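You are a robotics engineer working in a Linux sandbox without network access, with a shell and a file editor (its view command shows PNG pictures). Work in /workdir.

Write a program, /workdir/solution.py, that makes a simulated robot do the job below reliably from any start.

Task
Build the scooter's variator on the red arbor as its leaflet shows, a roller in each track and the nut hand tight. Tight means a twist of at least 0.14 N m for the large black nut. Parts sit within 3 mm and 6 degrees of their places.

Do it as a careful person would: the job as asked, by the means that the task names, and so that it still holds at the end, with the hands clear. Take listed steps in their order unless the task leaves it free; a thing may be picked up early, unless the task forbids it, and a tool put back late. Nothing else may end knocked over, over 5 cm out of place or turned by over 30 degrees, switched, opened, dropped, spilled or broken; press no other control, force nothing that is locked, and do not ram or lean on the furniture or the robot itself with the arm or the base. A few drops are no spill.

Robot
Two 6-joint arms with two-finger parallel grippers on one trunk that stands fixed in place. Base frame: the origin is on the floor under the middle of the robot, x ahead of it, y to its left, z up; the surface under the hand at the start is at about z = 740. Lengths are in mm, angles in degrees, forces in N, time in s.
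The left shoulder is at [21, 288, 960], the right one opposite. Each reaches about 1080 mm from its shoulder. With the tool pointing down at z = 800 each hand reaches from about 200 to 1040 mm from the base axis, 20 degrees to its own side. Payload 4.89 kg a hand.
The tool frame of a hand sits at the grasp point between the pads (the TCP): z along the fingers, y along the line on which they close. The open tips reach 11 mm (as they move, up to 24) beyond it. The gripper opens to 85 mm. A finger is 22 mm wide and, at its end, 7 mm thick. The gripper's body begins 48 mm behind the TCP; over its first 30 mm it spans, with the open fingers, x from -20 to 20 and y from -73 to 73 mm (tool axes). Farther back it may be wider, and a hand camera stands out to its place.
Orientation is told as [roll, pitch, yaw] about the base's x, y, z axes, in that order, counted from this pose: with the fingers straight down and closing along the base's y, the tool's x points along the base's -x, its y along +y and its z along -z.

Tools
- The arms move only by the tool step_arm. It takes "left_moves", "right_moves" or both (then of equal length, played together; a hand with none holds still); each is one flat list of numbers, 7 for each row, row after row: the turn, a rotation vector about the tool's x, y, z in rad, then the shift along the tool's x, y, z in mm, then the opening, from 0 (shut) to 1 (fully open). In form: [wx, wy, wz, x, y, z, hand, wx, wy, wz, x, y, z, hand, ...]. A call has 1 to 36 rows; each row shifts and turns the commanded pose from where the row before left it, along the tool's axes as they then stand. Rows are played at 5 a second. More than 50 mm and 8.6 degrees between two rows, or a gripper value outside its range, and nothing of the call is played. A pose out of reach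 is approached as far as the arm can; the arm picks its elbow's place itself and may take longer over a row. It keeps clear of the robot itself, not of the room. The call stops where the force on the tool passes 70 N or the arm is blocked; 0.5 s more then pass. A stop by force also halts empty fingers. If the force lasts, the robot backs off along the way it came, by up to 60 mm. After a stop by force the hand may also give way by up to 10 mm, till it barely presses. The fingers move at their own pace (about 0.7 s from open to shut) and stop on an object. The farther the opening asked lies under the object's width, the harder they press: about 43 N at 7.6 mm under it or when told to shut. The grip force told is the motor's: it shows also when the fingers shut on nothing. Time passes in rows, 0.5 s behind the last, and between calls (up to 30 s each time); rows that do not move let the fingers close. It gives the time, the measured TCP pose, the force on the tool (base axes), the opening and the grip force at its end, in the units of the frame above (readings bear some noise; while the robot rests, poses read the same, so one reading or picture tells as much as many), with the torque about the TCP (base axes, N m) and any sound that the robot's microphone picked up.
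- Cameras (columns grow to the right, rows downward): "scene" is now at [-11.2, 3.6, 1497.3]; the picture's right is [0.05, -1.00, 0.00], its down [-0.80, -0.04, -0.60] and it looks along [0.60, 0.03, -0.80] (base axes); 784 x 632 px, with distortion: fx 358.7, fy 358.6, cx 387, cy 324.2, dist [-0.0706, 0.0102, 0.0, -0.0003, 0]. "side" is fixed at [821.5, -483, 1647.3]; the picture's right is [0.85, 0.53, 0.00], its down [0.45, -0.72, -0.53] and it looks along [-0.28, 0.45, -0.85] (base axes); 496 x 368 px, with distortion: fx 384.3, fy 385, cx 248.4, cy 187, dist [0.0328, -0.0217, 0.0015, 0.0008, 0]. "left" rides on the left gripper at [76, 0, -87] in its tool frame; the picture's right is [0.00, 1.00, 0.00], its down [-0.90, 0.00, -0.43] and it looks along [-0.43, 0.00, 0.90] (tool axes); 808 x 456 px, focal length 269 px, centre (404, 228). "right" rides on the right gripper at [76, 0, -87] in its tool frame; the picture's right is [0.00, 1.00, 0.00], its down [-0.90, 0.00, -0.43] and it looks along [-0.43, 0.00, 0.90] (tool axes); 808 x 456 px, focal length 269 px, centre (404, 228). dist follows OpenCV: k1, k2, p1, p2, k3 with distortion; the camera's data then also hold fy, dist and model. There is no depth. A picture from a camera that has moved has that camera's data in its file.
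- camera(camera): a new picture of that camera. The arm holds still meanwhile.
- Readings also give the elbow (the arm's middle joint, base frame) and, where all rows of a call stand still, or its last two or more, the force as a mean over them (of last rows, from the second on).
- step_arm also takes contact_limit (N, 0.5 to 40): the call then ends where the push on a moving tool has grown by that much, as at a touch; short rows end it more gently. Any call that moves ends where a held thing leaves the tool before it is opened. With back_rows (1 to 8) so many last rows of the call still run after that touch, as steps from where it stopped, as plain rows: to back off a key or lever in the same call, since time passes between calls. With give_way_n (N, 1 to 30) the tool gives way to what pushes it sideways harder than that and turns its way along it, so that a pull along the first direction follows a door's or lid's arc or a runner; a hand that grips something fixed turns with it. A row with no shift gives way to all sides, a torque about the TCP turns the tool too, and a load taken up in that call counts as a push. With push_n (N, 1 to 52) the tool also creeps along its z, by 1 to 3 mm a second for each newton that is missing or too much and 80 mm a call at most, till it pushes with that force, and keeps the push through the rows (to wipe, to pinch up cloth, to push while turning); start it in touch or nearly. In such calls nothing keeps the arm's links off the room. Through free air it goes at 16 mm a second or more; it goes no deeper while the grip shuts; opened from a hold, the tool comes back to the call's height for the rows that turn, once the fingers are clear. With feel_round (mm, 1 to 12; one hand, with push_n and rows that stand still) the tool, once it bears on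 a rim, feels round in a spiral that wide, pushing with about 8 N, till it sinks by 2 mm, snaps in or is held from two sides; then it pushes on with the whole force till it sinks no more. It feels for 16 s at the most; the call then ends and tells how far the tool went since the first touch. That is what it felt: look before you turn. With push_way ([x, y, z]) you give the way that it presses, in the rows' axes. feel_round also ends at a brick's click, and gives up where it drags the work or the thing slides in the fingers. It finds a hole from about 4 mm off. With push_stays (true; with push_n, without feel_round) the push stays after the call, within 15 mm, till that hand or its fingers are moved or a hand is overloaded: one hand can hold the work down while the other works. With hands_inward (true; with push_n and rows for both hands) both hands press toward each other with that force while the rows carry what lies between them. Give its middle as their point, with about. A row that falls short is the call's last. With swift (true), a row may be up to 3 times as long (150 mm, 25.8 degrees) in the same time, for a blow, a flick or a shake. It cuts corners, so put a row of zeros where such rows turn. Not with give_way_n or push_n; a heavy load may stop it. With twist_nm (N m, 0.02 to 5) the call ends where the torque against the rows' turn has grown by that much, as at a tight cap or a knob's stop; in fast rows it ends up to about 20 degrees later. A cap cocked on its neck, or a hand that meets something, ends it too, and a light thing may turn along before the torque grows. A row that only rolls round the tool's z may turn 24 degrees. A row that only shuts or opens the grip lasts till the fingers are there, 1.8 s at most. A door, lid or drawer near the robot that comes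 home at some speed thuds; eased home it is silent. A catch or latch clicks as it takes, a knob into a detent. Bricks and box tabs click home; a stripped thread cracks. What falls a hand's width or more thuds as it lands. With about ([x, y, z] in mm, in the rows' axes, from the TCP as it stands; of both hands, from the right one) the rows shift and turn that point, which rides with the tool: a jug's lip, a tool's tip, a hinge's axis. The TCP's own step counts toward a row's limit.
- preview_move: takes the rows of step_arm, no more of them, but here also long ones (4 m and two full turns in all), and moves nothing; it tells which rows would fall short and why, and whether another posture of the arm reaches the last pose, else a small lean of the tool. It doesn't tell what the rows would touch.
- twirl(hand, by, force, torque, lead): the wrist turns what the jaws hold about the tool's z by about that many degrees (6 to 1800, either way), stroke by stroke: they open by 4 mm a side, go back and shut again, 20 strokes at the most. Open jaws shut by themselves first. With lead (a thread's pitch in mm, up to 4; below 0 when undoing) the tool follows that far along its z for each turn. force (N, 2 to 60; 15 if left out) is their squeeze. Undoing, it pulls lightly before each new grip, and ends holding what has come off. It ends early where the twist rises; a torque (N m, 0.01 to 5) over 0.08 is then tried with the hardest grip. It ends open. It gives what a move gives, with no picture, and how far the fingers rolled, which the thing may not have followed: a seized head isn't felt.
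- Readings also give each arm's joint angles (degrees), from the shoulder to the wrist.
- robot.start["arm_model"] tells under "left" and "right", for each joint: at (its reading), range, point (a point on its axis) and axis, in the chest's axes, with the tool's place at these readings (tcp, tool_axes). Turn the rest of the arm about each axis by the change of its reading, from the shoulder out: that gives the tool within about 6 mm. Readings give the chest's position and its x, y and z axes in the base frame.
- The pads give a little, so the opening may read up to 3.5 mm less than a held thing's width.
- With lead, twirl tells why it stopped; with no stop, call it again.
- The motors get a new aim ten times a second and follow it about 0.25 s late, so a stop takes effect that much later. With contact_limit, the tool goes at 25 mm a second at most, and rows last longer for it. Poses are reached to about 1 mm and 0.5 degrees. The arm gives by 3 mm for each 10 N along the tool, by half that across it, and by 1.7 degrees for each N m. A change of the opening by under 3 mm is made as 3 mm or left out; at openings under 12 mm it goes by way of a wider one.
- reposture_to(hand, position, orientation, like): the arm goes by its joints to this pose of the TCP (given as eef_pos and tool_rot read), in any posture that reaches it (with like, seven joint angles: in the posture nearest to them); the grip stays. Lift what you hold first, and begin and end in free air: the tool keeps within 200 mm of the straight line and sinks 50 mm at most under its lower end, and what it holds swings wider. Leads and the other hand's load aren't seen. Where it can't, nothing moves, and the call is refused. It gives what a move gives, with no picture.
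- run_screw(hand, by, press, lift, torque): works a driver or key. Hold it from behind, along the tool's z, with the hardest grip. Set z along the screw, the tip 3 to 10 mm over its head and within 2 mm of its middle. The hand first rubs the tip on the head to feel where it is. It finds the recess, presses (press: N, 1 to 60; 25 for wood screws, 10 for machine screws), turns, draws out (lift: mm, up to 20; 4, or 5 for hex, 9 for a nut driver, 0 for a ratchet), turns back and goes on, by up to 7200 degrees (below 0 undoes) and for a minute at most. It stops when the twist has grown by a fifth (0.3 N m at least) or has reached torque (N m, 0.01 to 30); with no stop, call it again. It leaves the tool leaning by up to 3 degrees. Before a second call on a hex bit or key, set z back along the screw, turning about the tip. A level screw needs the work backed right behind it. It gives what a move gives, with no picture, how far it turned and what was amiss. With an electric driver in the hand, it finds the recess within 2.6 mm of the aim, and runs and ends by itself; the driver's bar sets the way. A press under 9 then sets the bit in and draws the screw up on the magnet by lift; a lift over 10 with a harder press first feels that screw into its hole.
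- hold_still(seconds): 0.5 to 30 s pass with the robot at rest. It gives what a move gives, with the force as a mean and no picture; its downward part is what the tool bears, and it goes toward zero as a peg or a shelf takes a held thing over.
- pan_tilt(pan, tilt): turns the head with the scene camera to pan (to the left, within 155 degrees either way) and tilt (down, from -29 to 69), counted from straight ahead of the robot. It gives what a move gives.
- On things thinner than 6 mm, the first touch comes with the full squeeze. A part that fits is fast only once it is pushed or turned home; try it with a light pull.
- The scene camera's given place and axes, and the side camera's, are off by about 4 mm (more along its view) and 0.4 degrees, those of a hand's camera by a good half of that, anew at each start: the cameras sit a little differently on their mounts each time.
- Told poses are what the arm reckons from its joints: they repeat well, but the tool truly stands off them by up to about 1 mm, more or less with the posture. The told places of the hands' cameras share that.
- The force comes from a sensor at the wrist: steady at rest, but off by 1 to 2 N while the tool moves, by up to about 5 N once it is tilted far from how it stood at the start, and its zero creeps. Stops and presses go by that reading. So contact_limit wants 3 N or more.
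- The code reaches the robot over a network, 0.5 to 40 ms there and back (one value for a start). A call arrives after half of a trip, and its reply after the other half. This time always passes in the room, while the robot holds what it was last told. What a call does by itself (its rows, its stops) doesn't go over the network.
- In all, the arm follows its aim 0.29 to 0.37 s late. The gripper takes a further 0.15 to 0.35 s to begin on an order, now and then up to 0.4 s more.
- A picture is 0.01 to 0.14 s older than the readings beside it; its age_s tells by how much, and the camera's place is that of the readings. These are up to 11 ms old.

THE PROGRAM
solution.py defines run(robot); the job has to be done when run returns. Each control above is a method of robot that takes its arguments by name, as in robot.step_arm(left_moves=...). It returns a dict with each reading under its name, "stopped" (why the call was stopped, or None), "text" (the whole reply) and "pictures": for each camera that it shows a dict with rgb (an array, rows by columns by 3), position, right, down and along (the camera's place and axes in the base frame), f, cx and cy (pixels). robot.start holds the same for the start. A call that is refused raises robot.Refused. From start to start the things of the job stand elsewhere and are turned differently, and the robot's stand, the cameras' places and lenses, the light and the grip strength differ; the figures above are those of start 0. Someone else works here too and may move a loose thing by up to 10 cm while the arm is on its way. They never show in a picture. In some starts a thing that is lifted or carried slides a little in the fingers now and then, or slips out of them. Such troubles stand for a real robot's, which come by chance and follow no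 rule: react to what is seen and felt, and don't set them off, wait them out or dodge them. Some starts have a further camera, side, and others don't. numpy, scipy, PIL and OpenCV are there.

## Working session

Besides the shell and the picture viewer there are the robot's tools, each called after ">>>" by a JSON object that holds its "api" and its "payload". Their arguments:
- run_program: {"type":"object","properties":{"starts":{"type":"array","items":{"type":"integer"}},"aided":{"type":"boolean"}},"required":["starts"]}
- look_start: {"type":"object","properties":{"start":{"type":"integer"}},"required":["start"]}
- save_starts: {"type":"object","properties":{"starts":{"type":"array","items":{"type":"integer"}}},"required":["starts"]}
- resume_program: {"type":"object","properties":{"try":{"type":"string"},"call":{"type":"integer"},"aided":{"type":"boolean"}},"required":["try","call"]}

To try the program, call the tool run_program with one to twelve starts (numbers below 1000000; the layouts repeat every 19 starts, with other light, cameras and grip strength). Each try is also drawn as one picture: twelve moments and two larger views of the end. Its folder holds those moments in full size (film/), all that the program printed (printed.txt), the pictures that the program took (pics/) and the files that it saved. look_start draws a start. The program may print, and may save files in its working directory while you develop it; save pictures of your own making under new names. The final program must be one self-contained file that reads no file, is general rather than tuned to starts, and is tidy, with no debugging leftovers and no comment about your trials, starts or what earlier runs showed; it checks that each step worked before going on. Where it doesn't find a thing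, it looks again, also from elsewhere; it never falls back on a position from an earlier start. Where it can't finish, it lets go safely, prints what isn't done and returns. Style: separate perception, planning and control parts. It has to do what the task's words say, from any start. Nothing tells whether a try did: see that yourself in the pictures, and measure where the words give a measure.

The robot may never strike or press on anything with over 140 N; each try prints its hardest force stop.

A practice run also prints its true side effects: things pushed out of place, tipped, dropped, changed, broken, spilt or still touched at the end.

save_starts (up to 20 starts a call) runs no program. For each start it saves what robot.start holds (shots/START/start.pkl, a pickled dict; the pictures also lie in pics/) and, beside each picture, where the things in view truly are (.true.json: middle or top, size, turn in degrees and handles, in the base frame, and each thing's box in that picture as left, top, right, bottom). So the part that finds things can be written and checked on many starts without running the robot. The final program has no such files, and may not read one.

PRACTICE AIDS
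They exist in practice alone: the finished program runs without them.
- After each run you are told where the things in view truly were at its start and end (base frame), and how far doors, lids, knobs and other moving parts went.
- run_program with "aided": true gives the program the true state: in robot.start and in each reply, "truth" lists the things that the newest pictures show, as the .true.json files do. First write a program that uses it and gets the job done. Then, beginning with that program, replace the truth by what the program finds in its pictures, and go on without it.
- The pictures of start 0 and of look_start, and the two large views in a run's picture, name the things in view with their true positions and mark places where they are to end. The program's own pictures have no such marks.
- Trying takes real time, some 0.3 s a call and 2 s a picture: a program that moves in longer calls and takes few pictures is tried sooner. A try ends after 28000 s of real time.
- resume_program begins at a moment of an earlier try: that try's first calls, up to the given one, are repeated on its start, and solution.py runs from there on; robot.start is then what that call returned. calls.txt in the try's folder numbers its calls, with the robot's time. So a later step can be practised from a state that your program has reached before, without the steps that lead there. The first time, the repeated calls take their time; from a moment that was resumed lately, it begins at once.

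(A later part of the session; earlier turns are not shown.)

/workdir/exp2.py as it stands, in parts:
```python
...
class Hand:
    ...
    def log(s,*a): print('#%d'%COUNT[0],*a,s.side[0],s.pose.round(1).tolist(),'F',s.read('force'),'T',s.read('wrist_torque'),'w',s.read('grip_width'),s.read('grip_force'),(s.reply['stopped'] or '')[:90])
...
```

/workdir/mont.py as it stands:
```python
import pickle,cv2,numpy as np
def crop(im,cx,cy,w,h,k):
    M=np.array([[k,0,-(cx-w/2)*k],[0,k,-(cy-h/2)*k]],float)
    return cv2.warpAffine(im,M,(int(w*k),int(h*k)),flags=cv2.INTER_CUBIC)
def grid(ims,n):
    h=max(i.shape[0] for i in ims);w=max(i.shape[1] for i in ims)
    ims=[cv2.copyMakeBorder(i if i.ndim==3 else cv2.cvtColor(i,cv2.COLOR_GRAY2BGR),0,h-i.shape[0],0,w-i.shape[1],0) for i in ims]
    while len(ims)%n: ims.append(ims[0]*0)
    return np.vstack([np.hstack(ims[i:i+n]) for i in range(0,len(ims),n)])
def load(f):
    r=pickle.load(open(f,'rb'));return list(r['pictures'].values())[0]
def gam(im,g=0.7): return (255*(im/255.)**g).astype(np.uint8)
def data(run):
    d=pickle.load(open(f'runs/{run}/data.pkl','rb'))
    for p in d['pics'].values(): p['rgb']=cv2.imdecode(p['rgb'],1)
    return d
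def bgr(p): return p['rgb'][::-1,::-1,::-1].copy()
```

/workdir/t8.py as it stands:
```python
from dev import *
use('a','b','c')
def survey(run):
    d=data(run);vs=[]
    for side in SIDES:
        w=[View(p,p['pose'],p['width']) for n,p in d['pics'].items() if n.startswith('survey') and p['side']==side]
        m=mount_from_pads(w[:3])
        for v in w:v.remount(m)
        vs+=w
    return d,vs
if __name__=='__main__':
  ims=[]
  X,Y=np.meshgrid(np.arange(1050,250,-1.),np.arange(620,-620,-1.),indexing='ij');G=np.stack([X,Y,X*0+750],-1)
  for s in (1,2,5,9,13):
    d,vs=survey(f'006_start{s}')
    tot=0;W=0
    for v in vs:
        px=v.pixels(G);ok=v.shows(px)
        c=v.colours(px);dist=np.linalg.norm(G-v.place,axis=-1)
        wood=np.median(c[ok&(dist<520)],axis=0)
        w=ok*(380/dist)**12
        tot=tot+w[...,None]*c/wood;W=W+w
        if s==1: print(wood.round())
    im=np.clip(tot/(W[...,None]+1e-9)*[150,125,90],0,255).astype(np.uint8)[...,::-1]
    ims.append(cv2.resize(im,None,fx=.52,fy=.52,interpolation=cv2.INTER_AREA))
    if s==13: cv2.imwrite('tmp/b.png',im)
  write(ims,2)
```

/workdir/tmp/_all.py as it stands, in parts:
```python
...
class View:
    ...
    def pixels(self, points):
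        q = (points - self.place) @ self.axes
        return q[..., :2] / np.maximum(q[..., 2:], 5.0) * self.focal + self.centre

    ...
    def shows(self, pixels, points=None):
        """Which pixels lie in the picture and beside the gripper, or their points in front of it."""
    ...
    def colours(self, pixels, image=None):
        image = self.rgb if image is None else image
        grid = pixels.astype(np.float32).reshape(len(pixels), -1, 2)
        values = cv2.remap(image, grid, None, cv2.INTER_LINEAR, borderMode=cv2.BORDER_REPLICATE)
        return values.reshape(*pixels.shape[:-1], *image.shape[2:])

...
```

View /workdir/tmp/a.png

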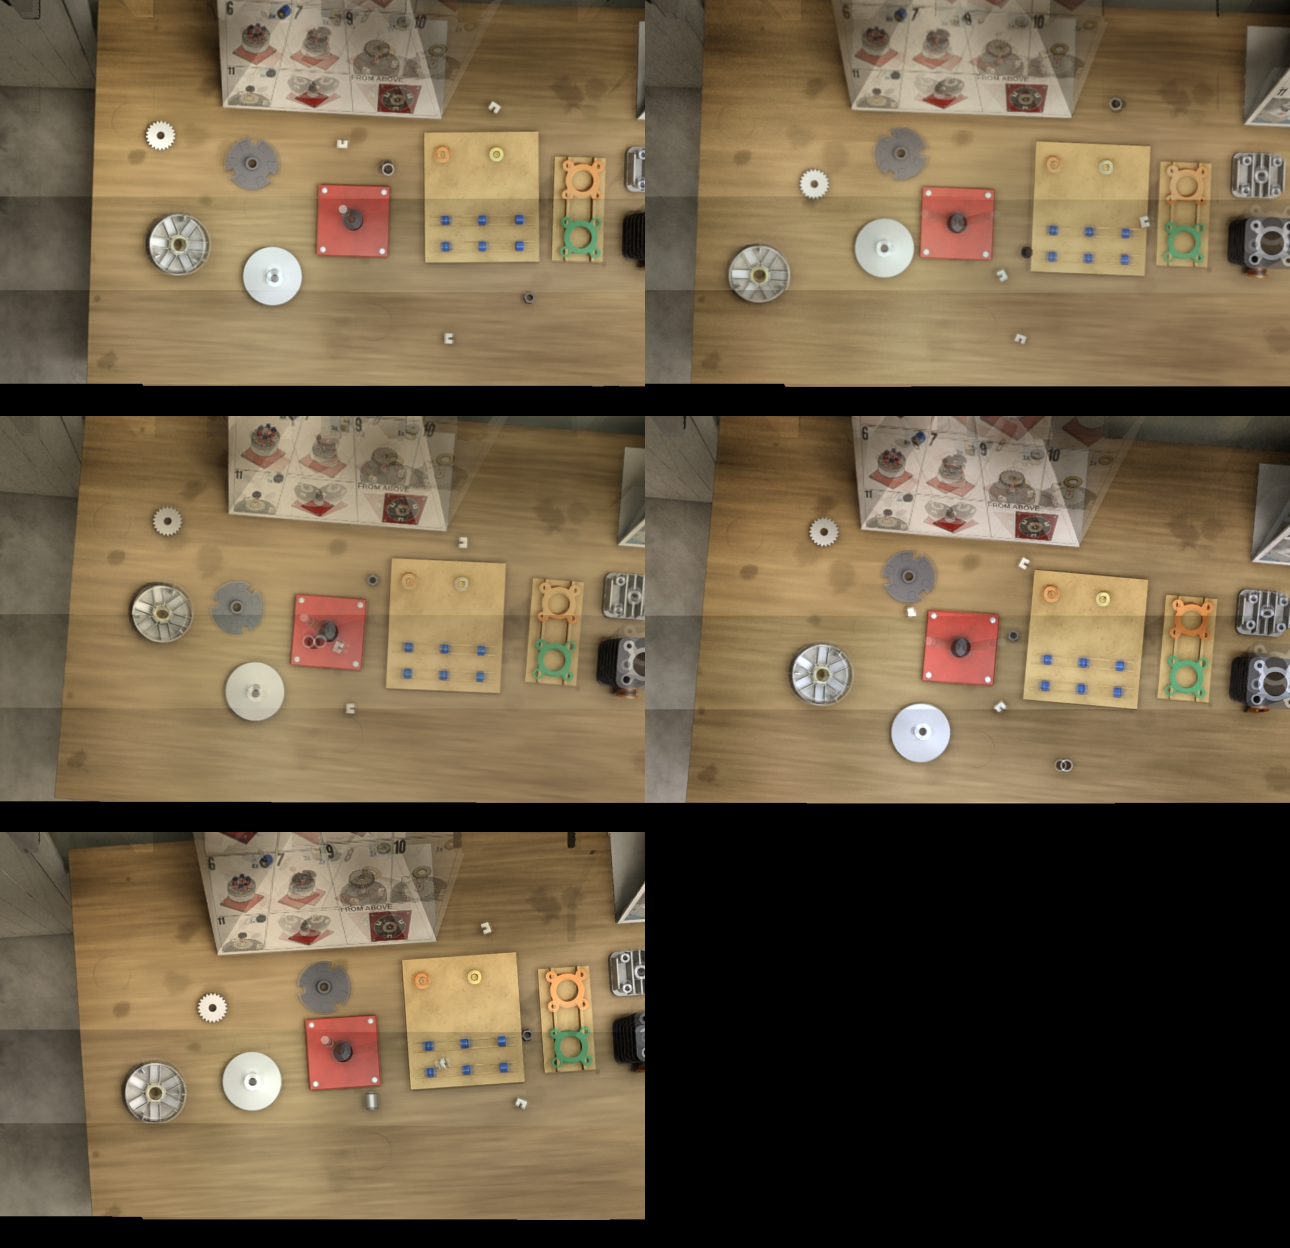

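View /workdir/tmp/b.png

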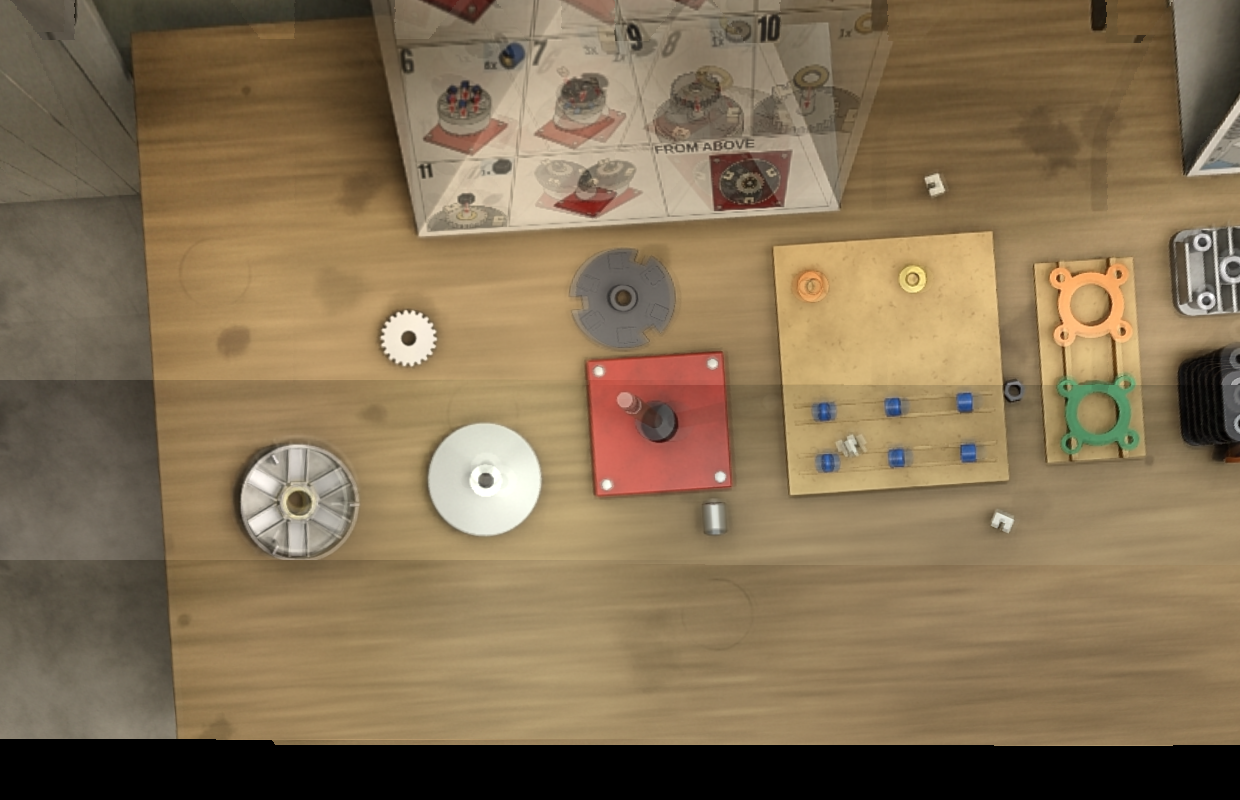

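```bash
cd /workdir && cat > t9.py <<'EOF'
from t8 import *
import json
st={}
for s in (1,2,5,9,13):
    d,vs=survey(f'006_start{s}')
    if s==1: print({t['name']:t['size'] for t in d['truth'].values()})
    X,Y=np.meshgrid(np.arange(300,1000,1.5),np.arange(-560,560,1.5),indexing='ij');G=np.stack([X,Y,X*0+755],-1)
    tot=0;W=0
    for v in vs:
        px=v.pixels(G);ok=v.shows(px)
        c=np.log(v.colours(px)+8);dist=np.linalg.norm(G-v.place,axis=-1)
        n=c[ok&(dist<520)];k=n[:,0]-n[:,2];wood=np.median(n[np.abs(k-np.percentile(k,55))<0.1],axis=0)
        w=ok*(380/dist)**20
        tot=tot+w[...,None]*(c-wood);W=W+w
    T=tot/(W[...,None]+1e-20)
    F=np.stack([T[...,2]-T[...,0],T[...,0]-T[...,1],T[...,1]],-1)
    for t in d['truth'].values():
        n=t['name']
        rr={'shim':(9,14),'washer':(8,12),'slide':(0,7),'sleeve':(0,11),'nut':(0,10),'roller w':(0,6),'face':(20,50),'cup':(20,50),'ramp':(16,36),'gear':(10,23),'roller b':(0,40)}
        for k,(a,b) in rr.items():
            if k in n and t['centre'][1]>-440:
                R=np.hypot(X-t['centre'][0],Y-t['centre'][1]);m=(R>=a)&(R<=b)
                st.setdefault(k,[]).append(F[m].mean(0))
    R=np.hypot(X-d['arb'][0],Y-d['arb'][1]);st.setdefault('red',[]).append(np.median(F[(R<50)&(R>30)],0))
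for k,v in st.items(): print(k,len(v),np.min(v,0).round(2),np.mean(v,0).round(2),np.max(v,0).round(2))
zs=set()
for s in range(19):
    for t in json.load(open(f'shots/{s}/pics/000_scene.true.json'))['things']:
        if 'face' in t['name'] or 'cup' in t['name']: zs.add(t['foot_top_z'][0])
print(zs)
EOF
python3 t9.py
```

```text
Traceback (most recent call last):
  File "/workdir/t9.py", line 5, in <module>
    d,vs=survey(f'006_start{s}')
         ~~~~~~^^^^^^^^^^^^^^^^^
  File "/workdir/t8.py", line 5, in survey
    for side in SIDES:
                ^^^^^
NameError: name 'SIDES' is not defined
```

```bash
cd /workdir && ls && wc -l src/*.py exp2.py dev.py
```

```text
ba.py
dev.py
devlib.py
e1.py
exp2.py
exp_arm.py
explore_head.py
mk.sh
mont.py
pics
runs
shots
show.py
solution.py
src
start0
t1.py
t2.py
t3.py
t4.py
t5.py
t6.py
t7.py
t8.py
t9.py
tmp
   73 src/a_head.py
  189 src/b_views.py
  308 src/c_shapes.py
  120 exp2.py
   28 dev.py
  718 total
```

```bash
cd /workdir && cat src/a_head.py src/b_views.py
```

```text
"""Builds the scooter's variator on the red arbor, in the order of its leaflet.

The file has four parts: geometry, perception, planning and control.
Lengths are in mm, angles in degrees and forces in N.  A pose of a hand is the
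vector [x, y, z, yaw, pitch, roll]; its yaw is not wrapped, since the wrist
cannot turn all the way round.
"""
from dataclasses import dataclass, field, replace
from functools import cached_property
from itertools import product

import cv2
import numpy as np
from scipy import ndimage
from scipy.spatial.transform import Rotation

# =============================================================================
# Geometry
# =============================================================================

UP = np.array([0.0, 0.0, 1.0])
TOOL_DOWN = np.diag([-1.0, 1.0, -1.0])
SIDES = ("left", "right")


def turn(axes, *angles):
    """Rotation matrix for turns about the named axes (capitals: moving axes)."""
    return Rotation.from_euler(axes, angles if len(angles) > 1 else angles[0], degrees=True).as_matrix()


def unit(v):
    return v / np.maximum(np.linalg.norm(v, axis=-1, keepdims=True), 1e-9)


def heading(angle):
    a = np.radians(angle)
    return np.stack([np.cos(a), np.sin(a), np.zeros_like(a)], axis=-1)


def bearing(v):
    return np.degrees(np.arctan2(v[1], v[0]))


def wrap(angle, period=360.0):
    return (angle + period / 2) % period - period / 2


def apart(a, b):
    """Distance of two places, seen from above."""
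    return float(np.hypot(a[0] - b[0], a[1] - b[1]))


def make_pose(place, yaw=0.0, pitch=0.0, roll=0.0):
    return np.array([*place, yaw, pitch, roll], float)


def tool_axes(pose):
    return turn("ZYX", *pose[3:]) @ TOOL_DOWN


def shifted(pose, by):
    return make_pose(pose[:3] + by, *pose[3:])


def at_height(pose, z):
    return make_pose([pose[0], pose[1], z], *pose[3:])


def tip_reach(width):
    """How far the finger tips reach beyond the TCP at an opening."""
    return float(np.interp(width, [0, 13, 21, 30, 38.5, 48, 59, 72, 85],
                           [23.6, 24.1, 24.1, 23.5, 22.5, 21.1, 18.9, 15.4, 10.8]))


def box_corners(xs, ys, zs):
    return np.array(list(product(xs, ys, zs)), float)


def gripper_boxes(width):
    """The gripper as boxes in the tool frame: pads, their holders, knuckles, body."""
    inner, tip = width / 2, tip_reach(width)
    outer = 48 + 0.3 * width
    boxes = []
    for s in (-1, 1):
        boxes.append(((-11, 11), (s * inner, s * (inner + 7.5)), (tip - 38, tip)))
        boxes.append(((-14, 14), (s * (inner + 1), s * (inner + 24)), (tip - 62, tip - 30)))
        boxes.append(((-20, 20), (s * min(inner + 1, 22), s * outer), (-80, tip - 50)))
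    boxes.append(((-22, 22), (-38, 38), (-80, -58)))
    return boxes


# =============================================================================
# Perception: pictures
# =============================================================================

class View:
    """A picture of a hand camera, with the pose and opening of that hand."""

    def __init__(self, picture, pose, width, mount=np.zeros(6)):
        self.rgb = picture["rgb"].astype(np.float32)
        self.focal = picture["f"]
        self.centre = np.array([picture["cx"], picture["cy"]]) - 0.5
        self.size = np.array(self.rgb.shape[1::-1])
        self.pose, self.width = pose, width
        self.told_place = np.array(picture["position"], float)
        self.told_axes = Rotation.from_matrix(
            np.column_stack([picture[k] for k in ("right", "down", "along")])).as_matrix()
        self.remount(mount)
        self.hidden = self.gripper_mask()

    def remount(self, mount):
        """Corrects the told camera by a shift and a turn in its own axes."""
        self.place = self.told_place + self.told_axes @ mount[:3]
        self.axes = self.told_axes @ Rotation.from_rotvec(mount[3:], degrees=True).as_matrix()

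    def pixels(self, points):
        q = (points - self.place) @ self.axes
        return q[..., :2] / np.maximum(q[..., 2:], 5.0) * self.focal + self.centre

    def on_level(self, pixels, z):
        """Where the rays through these pixels meet the height z."""
        flat = (np.asarray(pixels, float) - self.centre) / self.focal
        ray = flat @ self.axes[:, :2].T + self.axes[:, 2]
        return self.place + ray * ((z - self.place[2]) / ray[..., 2:])

    def scale(self, point):
        """Pixels per mm at a point."""
        return self.focal / max((point - self.place) @ self.axes[:, 2], 5.0)

    def gripper_mask(self):
        mask = np.zeros(self.rgb.shape[:2], np.uint8)
        for box in gripper_boxes(self.width):
            corners = self.pixels(self.pose[:3] + box_corners(*box) @ tool_axes(self.pose).T)
            cv2.fillConvexPoly(mask, cv2.convexHull(corners.round().astype(np.int32)), 1)
        return cv2.dilate(mask, np.ones((3, 3), np.uint8)).astype(bool)

    def shows(self, pixels, points=None):
        """Which pixels lie in the picture and beside the gripper, or their points in front of it."""
        inside = np.all((pixels > 3) & (pixels < self.size - 4), axis=-1)
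        spot = np.clip(pixels, 0, self.size - 1).round().astype(int)
        clear = ~self.hidden[spot[..., 1], spot[..., 0]]
        if points is not None:
            x, y, z = np.moveaxis((points - self.pose[:3]) @ tool_axes(self.pose), -1, 0)
            clear |= (np.abs(y) < self.width / 2 - 1) & (np.abs(x) < 15) & (np.abs(z) < tip_reach(self.width))
        return inside & clear

    def colours(self, pixels, image=None):
        image = self.rgb if image is None else image
        grid = pixels.astype(np.float32).reshape(len(pixels), -1, 2)
        values = cv2.remap(image, grid, None, cv2.INTER_LINEAR, borderMode=cv2.BORDER_REPLICATE)
        return values.reshape(*pixels.shape[:-1], *image.shape[2:])

    @cached_property
    def slopes(self):
        """How clearly each pixel lies on an edge, for twelve directions of its normal."""
        tone = np.log(cv2.GaussianBlur(self.rgb, (0, 0), 0.7) + 25)
        gx, gy = (cv2.Sobel(tone, cv2.CV_32F, *d) / 8 for d in ((1, 0), (0, 1)))
        xx, xy, yy = ((a * b).mean(axis=2) for a, b in ((gx, gx), (gx, gy), (gy, gy)))
        power = xx + yy + 1e-9
        noise = max(6 * float(np.median(power[~self.hidden])), 0.02 ** 2)
        clear = power / (power + noise) * power / cv2.dilate(power, np.ones((3, 3), np.uint8))
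        return np.stack([(255 * clear * ((c * c * xx + 2 * c * s * xy + s * s * yy) / power) ** 3).astype(np.uint8)
                         for c, s, _ in heading(np.arange(12) * 15.0).astype(np.float32)])

    @cached_property
    def broad_slopes(self):
        """The slopes, widened for a coarse search."""
        cross = cv2.getStructuringElement(cv2.MORPH_CROSS, (3, 3))
        return np.stack([cv2.GaussianBlur(cv2.dilate(s, cross), (3, 3), 0.6) for s in self.slopes])


# =============================================================================
# Perception: fitting outlines to the edges in pictures
# =============================================================================

def line(a, b, step=1.5):
    """Points along a straight edge, each with its tangent."""
    a, b = np.array(a, float), np.array(b, float)
    count = max(1, int(np.linalg.norm(b - a) / step))
    points = a + (np.arange(count)[:, None] + 0.5) / count * (b - a)
    return np.hstack([points, np.tile(unit(b - a), (count, 1))])


def loop(corners, z, step=1.5):
    return np.vstack([line([*a, z], [*b, z], step) for a, b in zip(corners, np.roll(corners, -1, axis=0))])


def circle(radius, z, step=1.5):
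    angles = np.linspace(0, 360, max(16, int(6.3 * radius / step)), endpoint=False)
    return np.hstack([radius * heading(angles) + z * UP, heading(angles + 90)])


def carried(outline, axes, place=0.0):
    return np.hstack([outline[:, :3] @ axes.T + place, outline[:, 3:] @ axes.T])


def in_picture(view, outline):
    """The pixels of an outline, and its normals there."""
    pixels = view.pixels(outline[:, :3])
    along = unit(view.pixels(outline[:, :3] + 0.2 * outline[:, 3:]) - pixels)
    return pixels, along[:, ::-1] * [1, -1]


def slope_channels(normals):
    return np.round(np.degrees(np.arctan2(normals[:, 1], normals[:, 0])) / 15).astype(int) % 12


def edge_support(view, outline):
    """For each point of an outline, how clearly the picture has an edge there (0 to 1)."""
    pixels, normals = in_picture(view, outline)
    near = pixels[:, None] + np.array([-0.6, 0, 0.6])[:, None] * normals[:, None]
    spot = np.clip(near, 0, view.size - 1).round().astype(int)
    return view.slopes[slope_channels(normals)[:, None], spot[..., 1], spot[..., 0]].max(axis=1) / 255


def nearest_edges(view, outline, reach):
    """Looks across an outline for the picture's edges: their pixels, normals and weights."""
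    pixels, normals = in_picture(view, outline)
    steps = np.arange(-reach - 1.5, reach + 1.6, 0.5)
    across = pixels[:, None] + steps[:, None] * normals[:, None]
    along = (normals[:, ::-1] * [1, -1])[:, None]
    profile = sum(view.colours(across + k * along) for k in (-1, 0, 1)) / 3
    rise = ndimage.gaussian_filter1d(profile, 1.3, axis=1, order=1, mode="nearest")
    strength = np.linalg.norm(rise, axis=2) / (profile.mean(axis=(1, 2))[:, None] + 25)
    middle = strength[:, 1:-1]
    peaks = (middle >= strength[:, :-2]) & (middle > strength[:, 2:])
    merit = peaks * middle / (middle + 0.03) * np.exp(-0.5 * (steps[1:-1] / (0.7 * reach)) ** 2)
    best = merit.argmax(axis=1) + 1
    rows = np.arange(len(best))
    before, peak, after = (strength[rows, best + k] for k in (-1, 0, 1))
    fine = np.clip(0.5 * (before - after) / np.minimum(before - 2 * peak + after, -1e-9), -1, 1)
    weights = (merit.max(axis=1) > 0) * peak ** 2 / (peak ** 2 + 0.025 ** 2)
    return pixels + (steps[best] + 0.5 * fine)[:, None] * normals, normals, weights


def fit_outlines(tracks, start, spread, reaches=(4, 2.5, 1.5, 1.5)):
    """Finds the parameters at which outlines lie on the edges of their pictures.

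    tracks(p) lists (view, placed) for what is visible at the parameters p, where placed(q)
    gives that outline at parameters q.  spread tells how far each may stray from its start.
    """
    start, spread = np.array(start, float), np.array(spread, float)
    p = start.copy()
    for reach in reaches:
        found = [(view, placed, nearest_edges(view, placed(p), reach))
                 for view, placed in tracks(p) if len(placed(p))]
        if not found:
            break
        weights = np.concatenate([edges[2] for _, _, edges in found])

        def gaps(q):
            return np.concatenate([((view.pixels(placed(q)[:, :3]) - spots) * normals).sum(axis=1)
                                   for view, placed, (spots, normals, _) in found])

        for _ in range(4):
            gap = gaps(p)
            slope = np.column_stack([(gaps(p + 0.01 * e) - gap) / 0.01 for e in np.eye(len(p))])
            trust = weights / (1 + (gap / (0.25 * reach)) ** 2)
            p = p - np.linalg.solve(slope.T @ (trust[:, None] * slope) + np.diag(spread ** -2),
                                    slope.T @ (trust * gap) + (p - start) / spread ** 2)
    return p
```

```bash
cd /workdir && cat src/c_shapes.py
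```

```text
# =============================================================================
# Perception: the shapes of the parts
# =============================================================================

@dataclass
class Piece:
    """A body: its sharp edges, its round walls (radius, foot, top) and a test for being inside."""
    edges: np.ndarray
    walls: list
    holds: object


def section(*polygons):
    """A test for lying within a plane figure; further polygons are holes in the first."""
    cell, low = 0.2, np.min(polygons[0], axis=0) - 1.0
    cells = [np.round((np.array(p) - low) / cell).astype(np.int32) for p in polygons]
    grid = np.zeros(cells[0].max(axis=0)[::-1] + 6, np.uint8)
    cv2.fillPoly(grid, cells, 1)
    grid = cv2.erode(grid, np.ones((3, 3), np.uint8)).astype(bool)

    def holds(a, b):
        return grid[np.clip((b - low[1]) / cell + 0.5, 0, grid.shape[0] - 1).astype(int),
                    np.clip((a - low[0]) / cell + 0.5, 0, grid.shape[1] - 1).astype(int)]
    return holds


def lathe(profile, rims=None, step=1.5):
    """A turned body from its profile of (radius, height); rims are the corners that show."""
    inside = section(profile)
    walls = [(a[0], a[1], b[1]) for a, b in zip(profile, profile[1:]) if a[0] == b[0] and b[1] > a[1] + 4]
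    edges = np.vstack([circle(r, z, step) for r, z in rims or profile])
    return Piece(edges, walls, lambda x, y, z: inside(np.hypot(x, y), z))


def prism(corners, foot, top, bore=None, upright_edges=True, step=1.5):
    corners = np.array(corners, float)
    edges = [loop(corners, z, step) for z in (foot, top)]
    if upright_edges:
        edges += [line([*c, foot], [*c, top], step) for c in corners]
    holes = []
    if bore:
        edges += [circle(bore, z, step) for z in (foot, top)]
        holes = [circle(bore, 0)[:, :2]]
    inside = section(corners, *holes)
    return Piece(np.vstack(edges), [], lambda x, y, z: inside(x, y) & (z > foot + 0.2) & (z < top - 0.2))


def markings(edges, angles):
    """Edges without a body, repeated round the axis."""
    return Piece(np.vstack([carried(np.vstack(edges), turn("z", a)) for a in angles]), [], None)


@dataclass(frozen=True)
class Rest:
    """A way to lie on a level surface: the axes, the middle's height and the period of the yaw."""
    axes: np.ndarray
    height: float
    period: float


class Shape:
    """A kind of part.  Its pieces stand on z = 0; its own frame lies at half its height."""

    def __init__(self, name, radius, height, period, *pieces, other_rests=()):
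        self.name, self.radius, self.height = name, radius, height
        self.pieces = pieces
        self.edges = carried(np.vstack([p.edges for p in pieces]), np.eye(3), -UP * height / 2)
        self.rests = (Rest(np.eye(3), height / 2, period), *other_rests)

    def holds(self, points):
        x, y, z = np.moveaxis(points + UP * self.height / 2, -1, 0)
        return np.any([p.holds(x, y, z) for p in self.pieces if p.holds], axis=0)

    def hides(self, points, eye):
        """Which points this shape hides from an eye, all in its own frame."""
        rays = unit(eye - points)
        nearest = -(points * rays).sum(axis=1)
        span = np.hypot(self.radius, self.height / 2)
        begin = np.maximum(nearest - span, 0.6)
        steps = begin[:, None] + np.linspace(0, 1, 40) ** 1.5 * np.maximum(nearest + span - begin, 0)[:, None]
        return self.holds(points[:, None] + steps[..., None] * rays[:, None]).any(axis=1)

    def outline_from(self, eye):
        """The edges and contours that an eye in the shape's frame sees."""
        lines = [self.edges]
        for radius, foot, top in (w for p in self.pieces for w in p.walls):
            if np.hypot(*eye[:2]) > 1.5 * radius:
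                spread = np.degrees(np.arccos(radius / np.hypot(*eye[:2])))
                for side in (-1, 1):
                    at = radius * heading(bearing(eye) + side * spread) - UP * self.height / 2
                    lines.append(line(at + foot * UP, at + top * UP))
        outline = np.vstack(lines)
        end_on = np.abs((unit(eye - outline[:, :3]) * outline[:, 3:]).sum(axis=1)) > 0.95
        return outline[~end_on & ~self.hides(outline[:, :3], eye)]


def ring(name, radius, bore, height, **more):
    return Shape(name, radius, height, 0,
                 lathe([(bore, 0), (radius, 0), (radius, height), (bore, height)]), **more)


def round_about(radii_and_angles, angles):
    return np.array([r * heading(a + b)[:2] for a in angles for r, b in radii_and_angles])


def u_form(back, half_width):
    return [(-back, -half_width), (7, -half_width), (7, -2.2), (-0.4, -2.2),
            (-0.4, 2.2), (7, 2.2), (7, half_width), (-back, half_width)]


RIBS = (0, 120, 240)
TRACKS = (30, 90, 150, 210, 270, 330)
NOTCH = [(50.7, -7.7), (38.4, -10.2), (38.4, 10.2), (50.7, 7.7)]

ARBOR = Shape(
    "arbor", 95, 142.3, 90,
    prism(round_about([(94.3, 45)], (0, 90, 180, 270)), 0, 10, upright_edges=False, step=6),
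    lathe([(0, 10), (18.5, 10), (18.5, 35.4), (7, 35.4), (7, 122), (6, 122), (6, 141.3), (5, 142.3), (0, 142.3)],
          rims=[(18.5, 35.4)], step=3),
    markings([circle(5, 142.3, 0.7)], [0]))
FACE = Shape(
    "pulley face", 56, 33.6, 0,
    lathe([(7.4, 0), (50, 0), (50, 10), (56, 10), (56, 13), (15, 24), (15, 33.6), (7.4, 33.6)],
          rims=[(56, 13), (15, 33.6), (7.4, 33.6)], step=2.5))
CUP = Shape(
    "roller cup", 56, 40, 120,
    lathe([(12.1, 0), (18, 0), (56, 11), (56, 29), (52.5, 29), (52.5, 15), (18, 7), (18, 26), (12.1, 26)],
          rims=[(56, 29), (52.5, 29), (18, 26), (12.1, 26)], step=4),
    markings([line([24, y, 18], [48, y, 23.2], 4) for y in (-9.9, -8.1, 8.1, 9.9)], TRACKS),
    markings([line([r, y, 26], [r, y, 39], 1.5) for r, y in ((43.6, 1.4), (43.6, -1.4), (50, 1.4), (50, -1.4))]
             + [line([43.8, y, 39.5], [49.8, y, 39.5], 1) for y in (-1.3, 1.3)], RIBS))
PLATE = Shape(
    "ramp plate", 51, 11.6, 120,
    prism(round_about(NOTCH + [(50.7, a) for a in np.linspace(7.7, 112.3, 24)[1:-1]], RIBS), 0, 2.5,
          upright_edges=False),
    lathe([(7.65, 2.5), (13, 2.5), (13, 11.6), (7.65, 11.6)], rims=[(13, 11.6), (7.65, 11.6)]))
GEAR = Shape(
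    "starter gear", 28, 10, 360 / 22,
    prism(round_about([(24.6, -5.3), (27.9, -3.1), (27.9, 3.1), (24.6, 5.3)], np.arange(22) * 360 / 22),
          0, 10, bore=7.5, upright_edges=False))
SHIM = ring("copper shim", 15.3, 8.2, 2)
WASHER = ring("gold washer", 13.3, 6.8, 3)
SLEEVE = ring("drive sleeve", 11.8, 7.6, 30, other_rests=[Rest(turn("y", 90), 11.8, 180)])
ROLLER = ring("roller", 9, 3, 14, other_rests=[Rest(turn("y", 90), 9, 180)])
NUT = Shape(
    "nut", 11, 12, 60, prism(round_about([(11, 0)], range(0, 360, 60)), 0, 12, bore=5.8),
    other_rests=[Rest(turn("x", 90), 9.5, 180)])
SLIDE = Shape(
    "slide piece", 12, 17.5, 360, prism(u_form(7, 9.5), 7.8, 17.5), prism(u_form(4.3, 6.1), 1, 7.8),
    other_rests=[Rest(turn("y", 90), 7, 360), Rest(turn("y", -90), 7, 360),
                 Rest(turn("x", 90), 9.5, 360), Rest(turn("x", -90), 9.5, 360),
                 Rest(turn("x", 180), 8.75, 360)])


@dataclass
class Thing:
    """A shape at a place (its middle), with how well the pictures bear that out."""
    shape: Shape
    place: np.ndarray
    axes: np.ndarray = field(default_factory=lambda: np.eye(3))
    support: float = 0.0

    @property
    def yaw(self):
        return bearing(self.axes[:, 0])

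    @property
    def tilt(self):
        return np.degrees(np.arccos(np.clip(self.axes[2, 2], -1, 1)))

    def local(self, points):
        return (points - self.place) @ self.axes

    def point(self, x, y, z):
        """A point of the thing, its height counted from the thing's foot."""
        return self.place + self.axes @ [x, y, z - self.shape.height / 2]

    def outline(self, view, covers=()):
        """What a view sees of the thing, in the thing's frame."""
        own = self.shape.outline_from(self.local(view.place))
        points = own[:, :3] @ self.axes.T + self.place
        seen = view.shows(view.pixels(points), points)
        for other in covers:
            seen &= ~other.shape.hides(other.local(points), other.local(view.place))
        return own[seen]

    def moved(self, by, frame=np.eye(3)):
        """The thing shifted and turned about its middle by a vector of six, in a frame's axes."""
        spin = Rotation.from_rotvec(frame @ by[3:], degrees=True).as_matrix()
        return replace(self, place=self.place + frame @ by[:3], axes=spin @ self.axes)


def rated(thing, views, covers=()):
    """The thing with the share of its outline that the views bear out."""
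    values = np.concatenate([edge_support(v, carried(thing.outline(v, covers), thing.axes, thing.place))
                             for v in views])
    return replace(thing, support=float(values.sum() / max(len(values), 25)))


def refined(thing, views, spread, frame=np.eye(3), covers=(), reaches=(3, 2, 1.5, 1.5)):
    """Fits a thing to the views; spread is how far it may shift and turn, in a frame's axes."""
    def placed(outline):
        def at(q):
            now = thing.moved(q, frame)
            return carried(outline, now.axes, now.place)
        return at

    def tracks(p):
        return [(v, placed(thing.moved(p, frame).outline(v, covers))) for v in views]

    best = fit_outlines(tracks, np.zeros(6), np.maximum(spread, 1e-3), reaches)
    return rated(thing.moved(best, frame), views, covers)


def best_shift(thing, views, shifts, covers=()):
    """The thing at that one of the shifts where its outline meets the most edges."""
    total, count = np.zeros(len(shifts)), 0
    for view in views:
        outline = carried(thing.outline(view, covers), thing.axes, thing.place)
        outline = outline[::max(1, len(outline) // 70)]
        if len(outline):
            channels = slope_channels(in_picture(view, outline)[1])
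            spots = np.clip(view.pixels(outline[:, :3] + shifts[:, None]), 0, view.size - 1).round().astype(int)
            total += view.broad_slopes[channels, spots[..., 1], spots[..., 0]].sum(axis=1)
            count += len(outline)
    return replace(thing, place=thing.place + shifts[total.argmax()], support=total.max() / max(count, 25))


def located(shape, views, near, level, radius, rests=None, covers=(), keep=4):
    """The best fit of a shape that rests on a level, within a radius of a place."""
    step = 1.6 / max(v.scale(np.array([near[0], near[1], level])) for v in views)
    ticks = np.arange(-np.ceil(radius / step), np.ceil(radius / step) + 1) * step
    shifts = np.array([(x, y, 0) for x in ticks for y in ticks if np.hypot(x, y) <= radius + step / 2])
    guesses = []
    for rest in rests or shape.rests:
        count = max(1, round(rest.period / min(12, np.degrees(2 * step / shape.radius))))
        tries = [best_shift(Thing(shape, np.array([near[0], near[1], level + rest.height]),
                                  turn("z", k * rest.period / count) @ rest.axes), views, shifts, covers)
                 for k in range(count)]
        guesses += [t for k, t in enumerate(tries)
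                    if t.support >= max(tries[k - 1].support, tries[(k + 1) % count].support)]
    guesses.sort(key=lambda t: -t.support)
    fits = [refined(t, views, [2, 2, 0.7, 0.3, 0.3, 6], covers=covers) for t in guesses[:keep]]
    return max(fits, key=lambda t: t.support)


# =============================================================================
# Perception: how a hand camera sits on its mount
# =============================================================================

def pad_outline(view):
    """The contours of the finger pads, in the base frame."""
    inner, outer, tip = view.width / 2 + 0.17, view.width / 2 + 6.5, tip_reach(view.width)
    lines = []
    for s in (-1, 1):
        lines += [line([11, s * (inner + 1), tip - 3], [11, s * (outer - 1), tip - 3], 0.5),
                  line([11, s * outer, tip - 5], [11, s * outer, tip - 13]),
                  line([6, s * inner, tip + 0.7], [-6, s * inner, tip + 0.7]),
                  line([-11, s * inner, tip - 6], [-11, s * inner, tip - 34], 2)]
    return carried(np.vstack(lines), tool_axes(view.pose), view.pose[:3])


def mount_tracks(views, arbor=None):
    """Tracks for fit_outlines: six parameters of the mount, then shift and yaw of the arbor."""
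    def arbor_at(q):
        return arbor.moved(np.array([*q[6:9], 0, 0, q[9]]))

    def placed(view, outline, on_arbor):
        def at(q):
            view.remount(q[:6])
            return carried(outline, arbor_at(q).axes, arbor_at(q).place) if on_arbor else outline
        return at

    def tracks(p):
        for view in views:
            view.remount(p[:6])
        return ([(v, placed(v, pad_outline(v), False)) for v in views]
                + [(v, placed(v, arbor_at(p).outline(v), True)) for v in views if arbor])
    return tracks, arbor_at


def mount_from_pads(views):
    """A first correction of a hand camera, from where its own open fingers show."""
    ticks = np.arange(-9, 9.1, 0.75)
    shifts = np.array(list(product(ticks, ticks, np.arange(-10, 10.1, 1.0))))
    total = np.zeros(len(shifts))
    for view in views:
        view.remount(np.zeros(6))
        outline = pad_outline(view)
        pixels = view.pixels(outline[:, :3] - (shifts @ view.axes.T)[:, None])
        spots = np.clip(pixels, 0, view.size - 1).round().astype(int)
        total += view.broad_slopes[slope_channels(in_picture(view, outline)[1]), spots[..., 1], spots[..., 0]].sum(axis=1)
    start = [*shifts[total.argmax()], 0, 0, 0]
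    mount = fit_outlines(mount_tracks(views)[0], start, [3, 3, 3, 0.03, 0.03, 0.03], (3, 2, 1.5))
    for view in views:
        view.remount(mount)
    return mount


def mount_and_arbor(views, mount, arbor):
    """Fits the camera's mount and the arbor together, to views from several sides."""
    tracks, arbor_at = mount_tracks(views, arbor)
    best = fit_outlines(tracks, [*mount, 0, 0, 0, 0], [1, 1, 1, 0.3, 0.3, 0.3, 3, 3, 2, 3], (3, 2, 1.5, 1.5))
    for view in views:
        view.remount(best[:6])
    return best[:6], rated(arbor_at(best), views)
```

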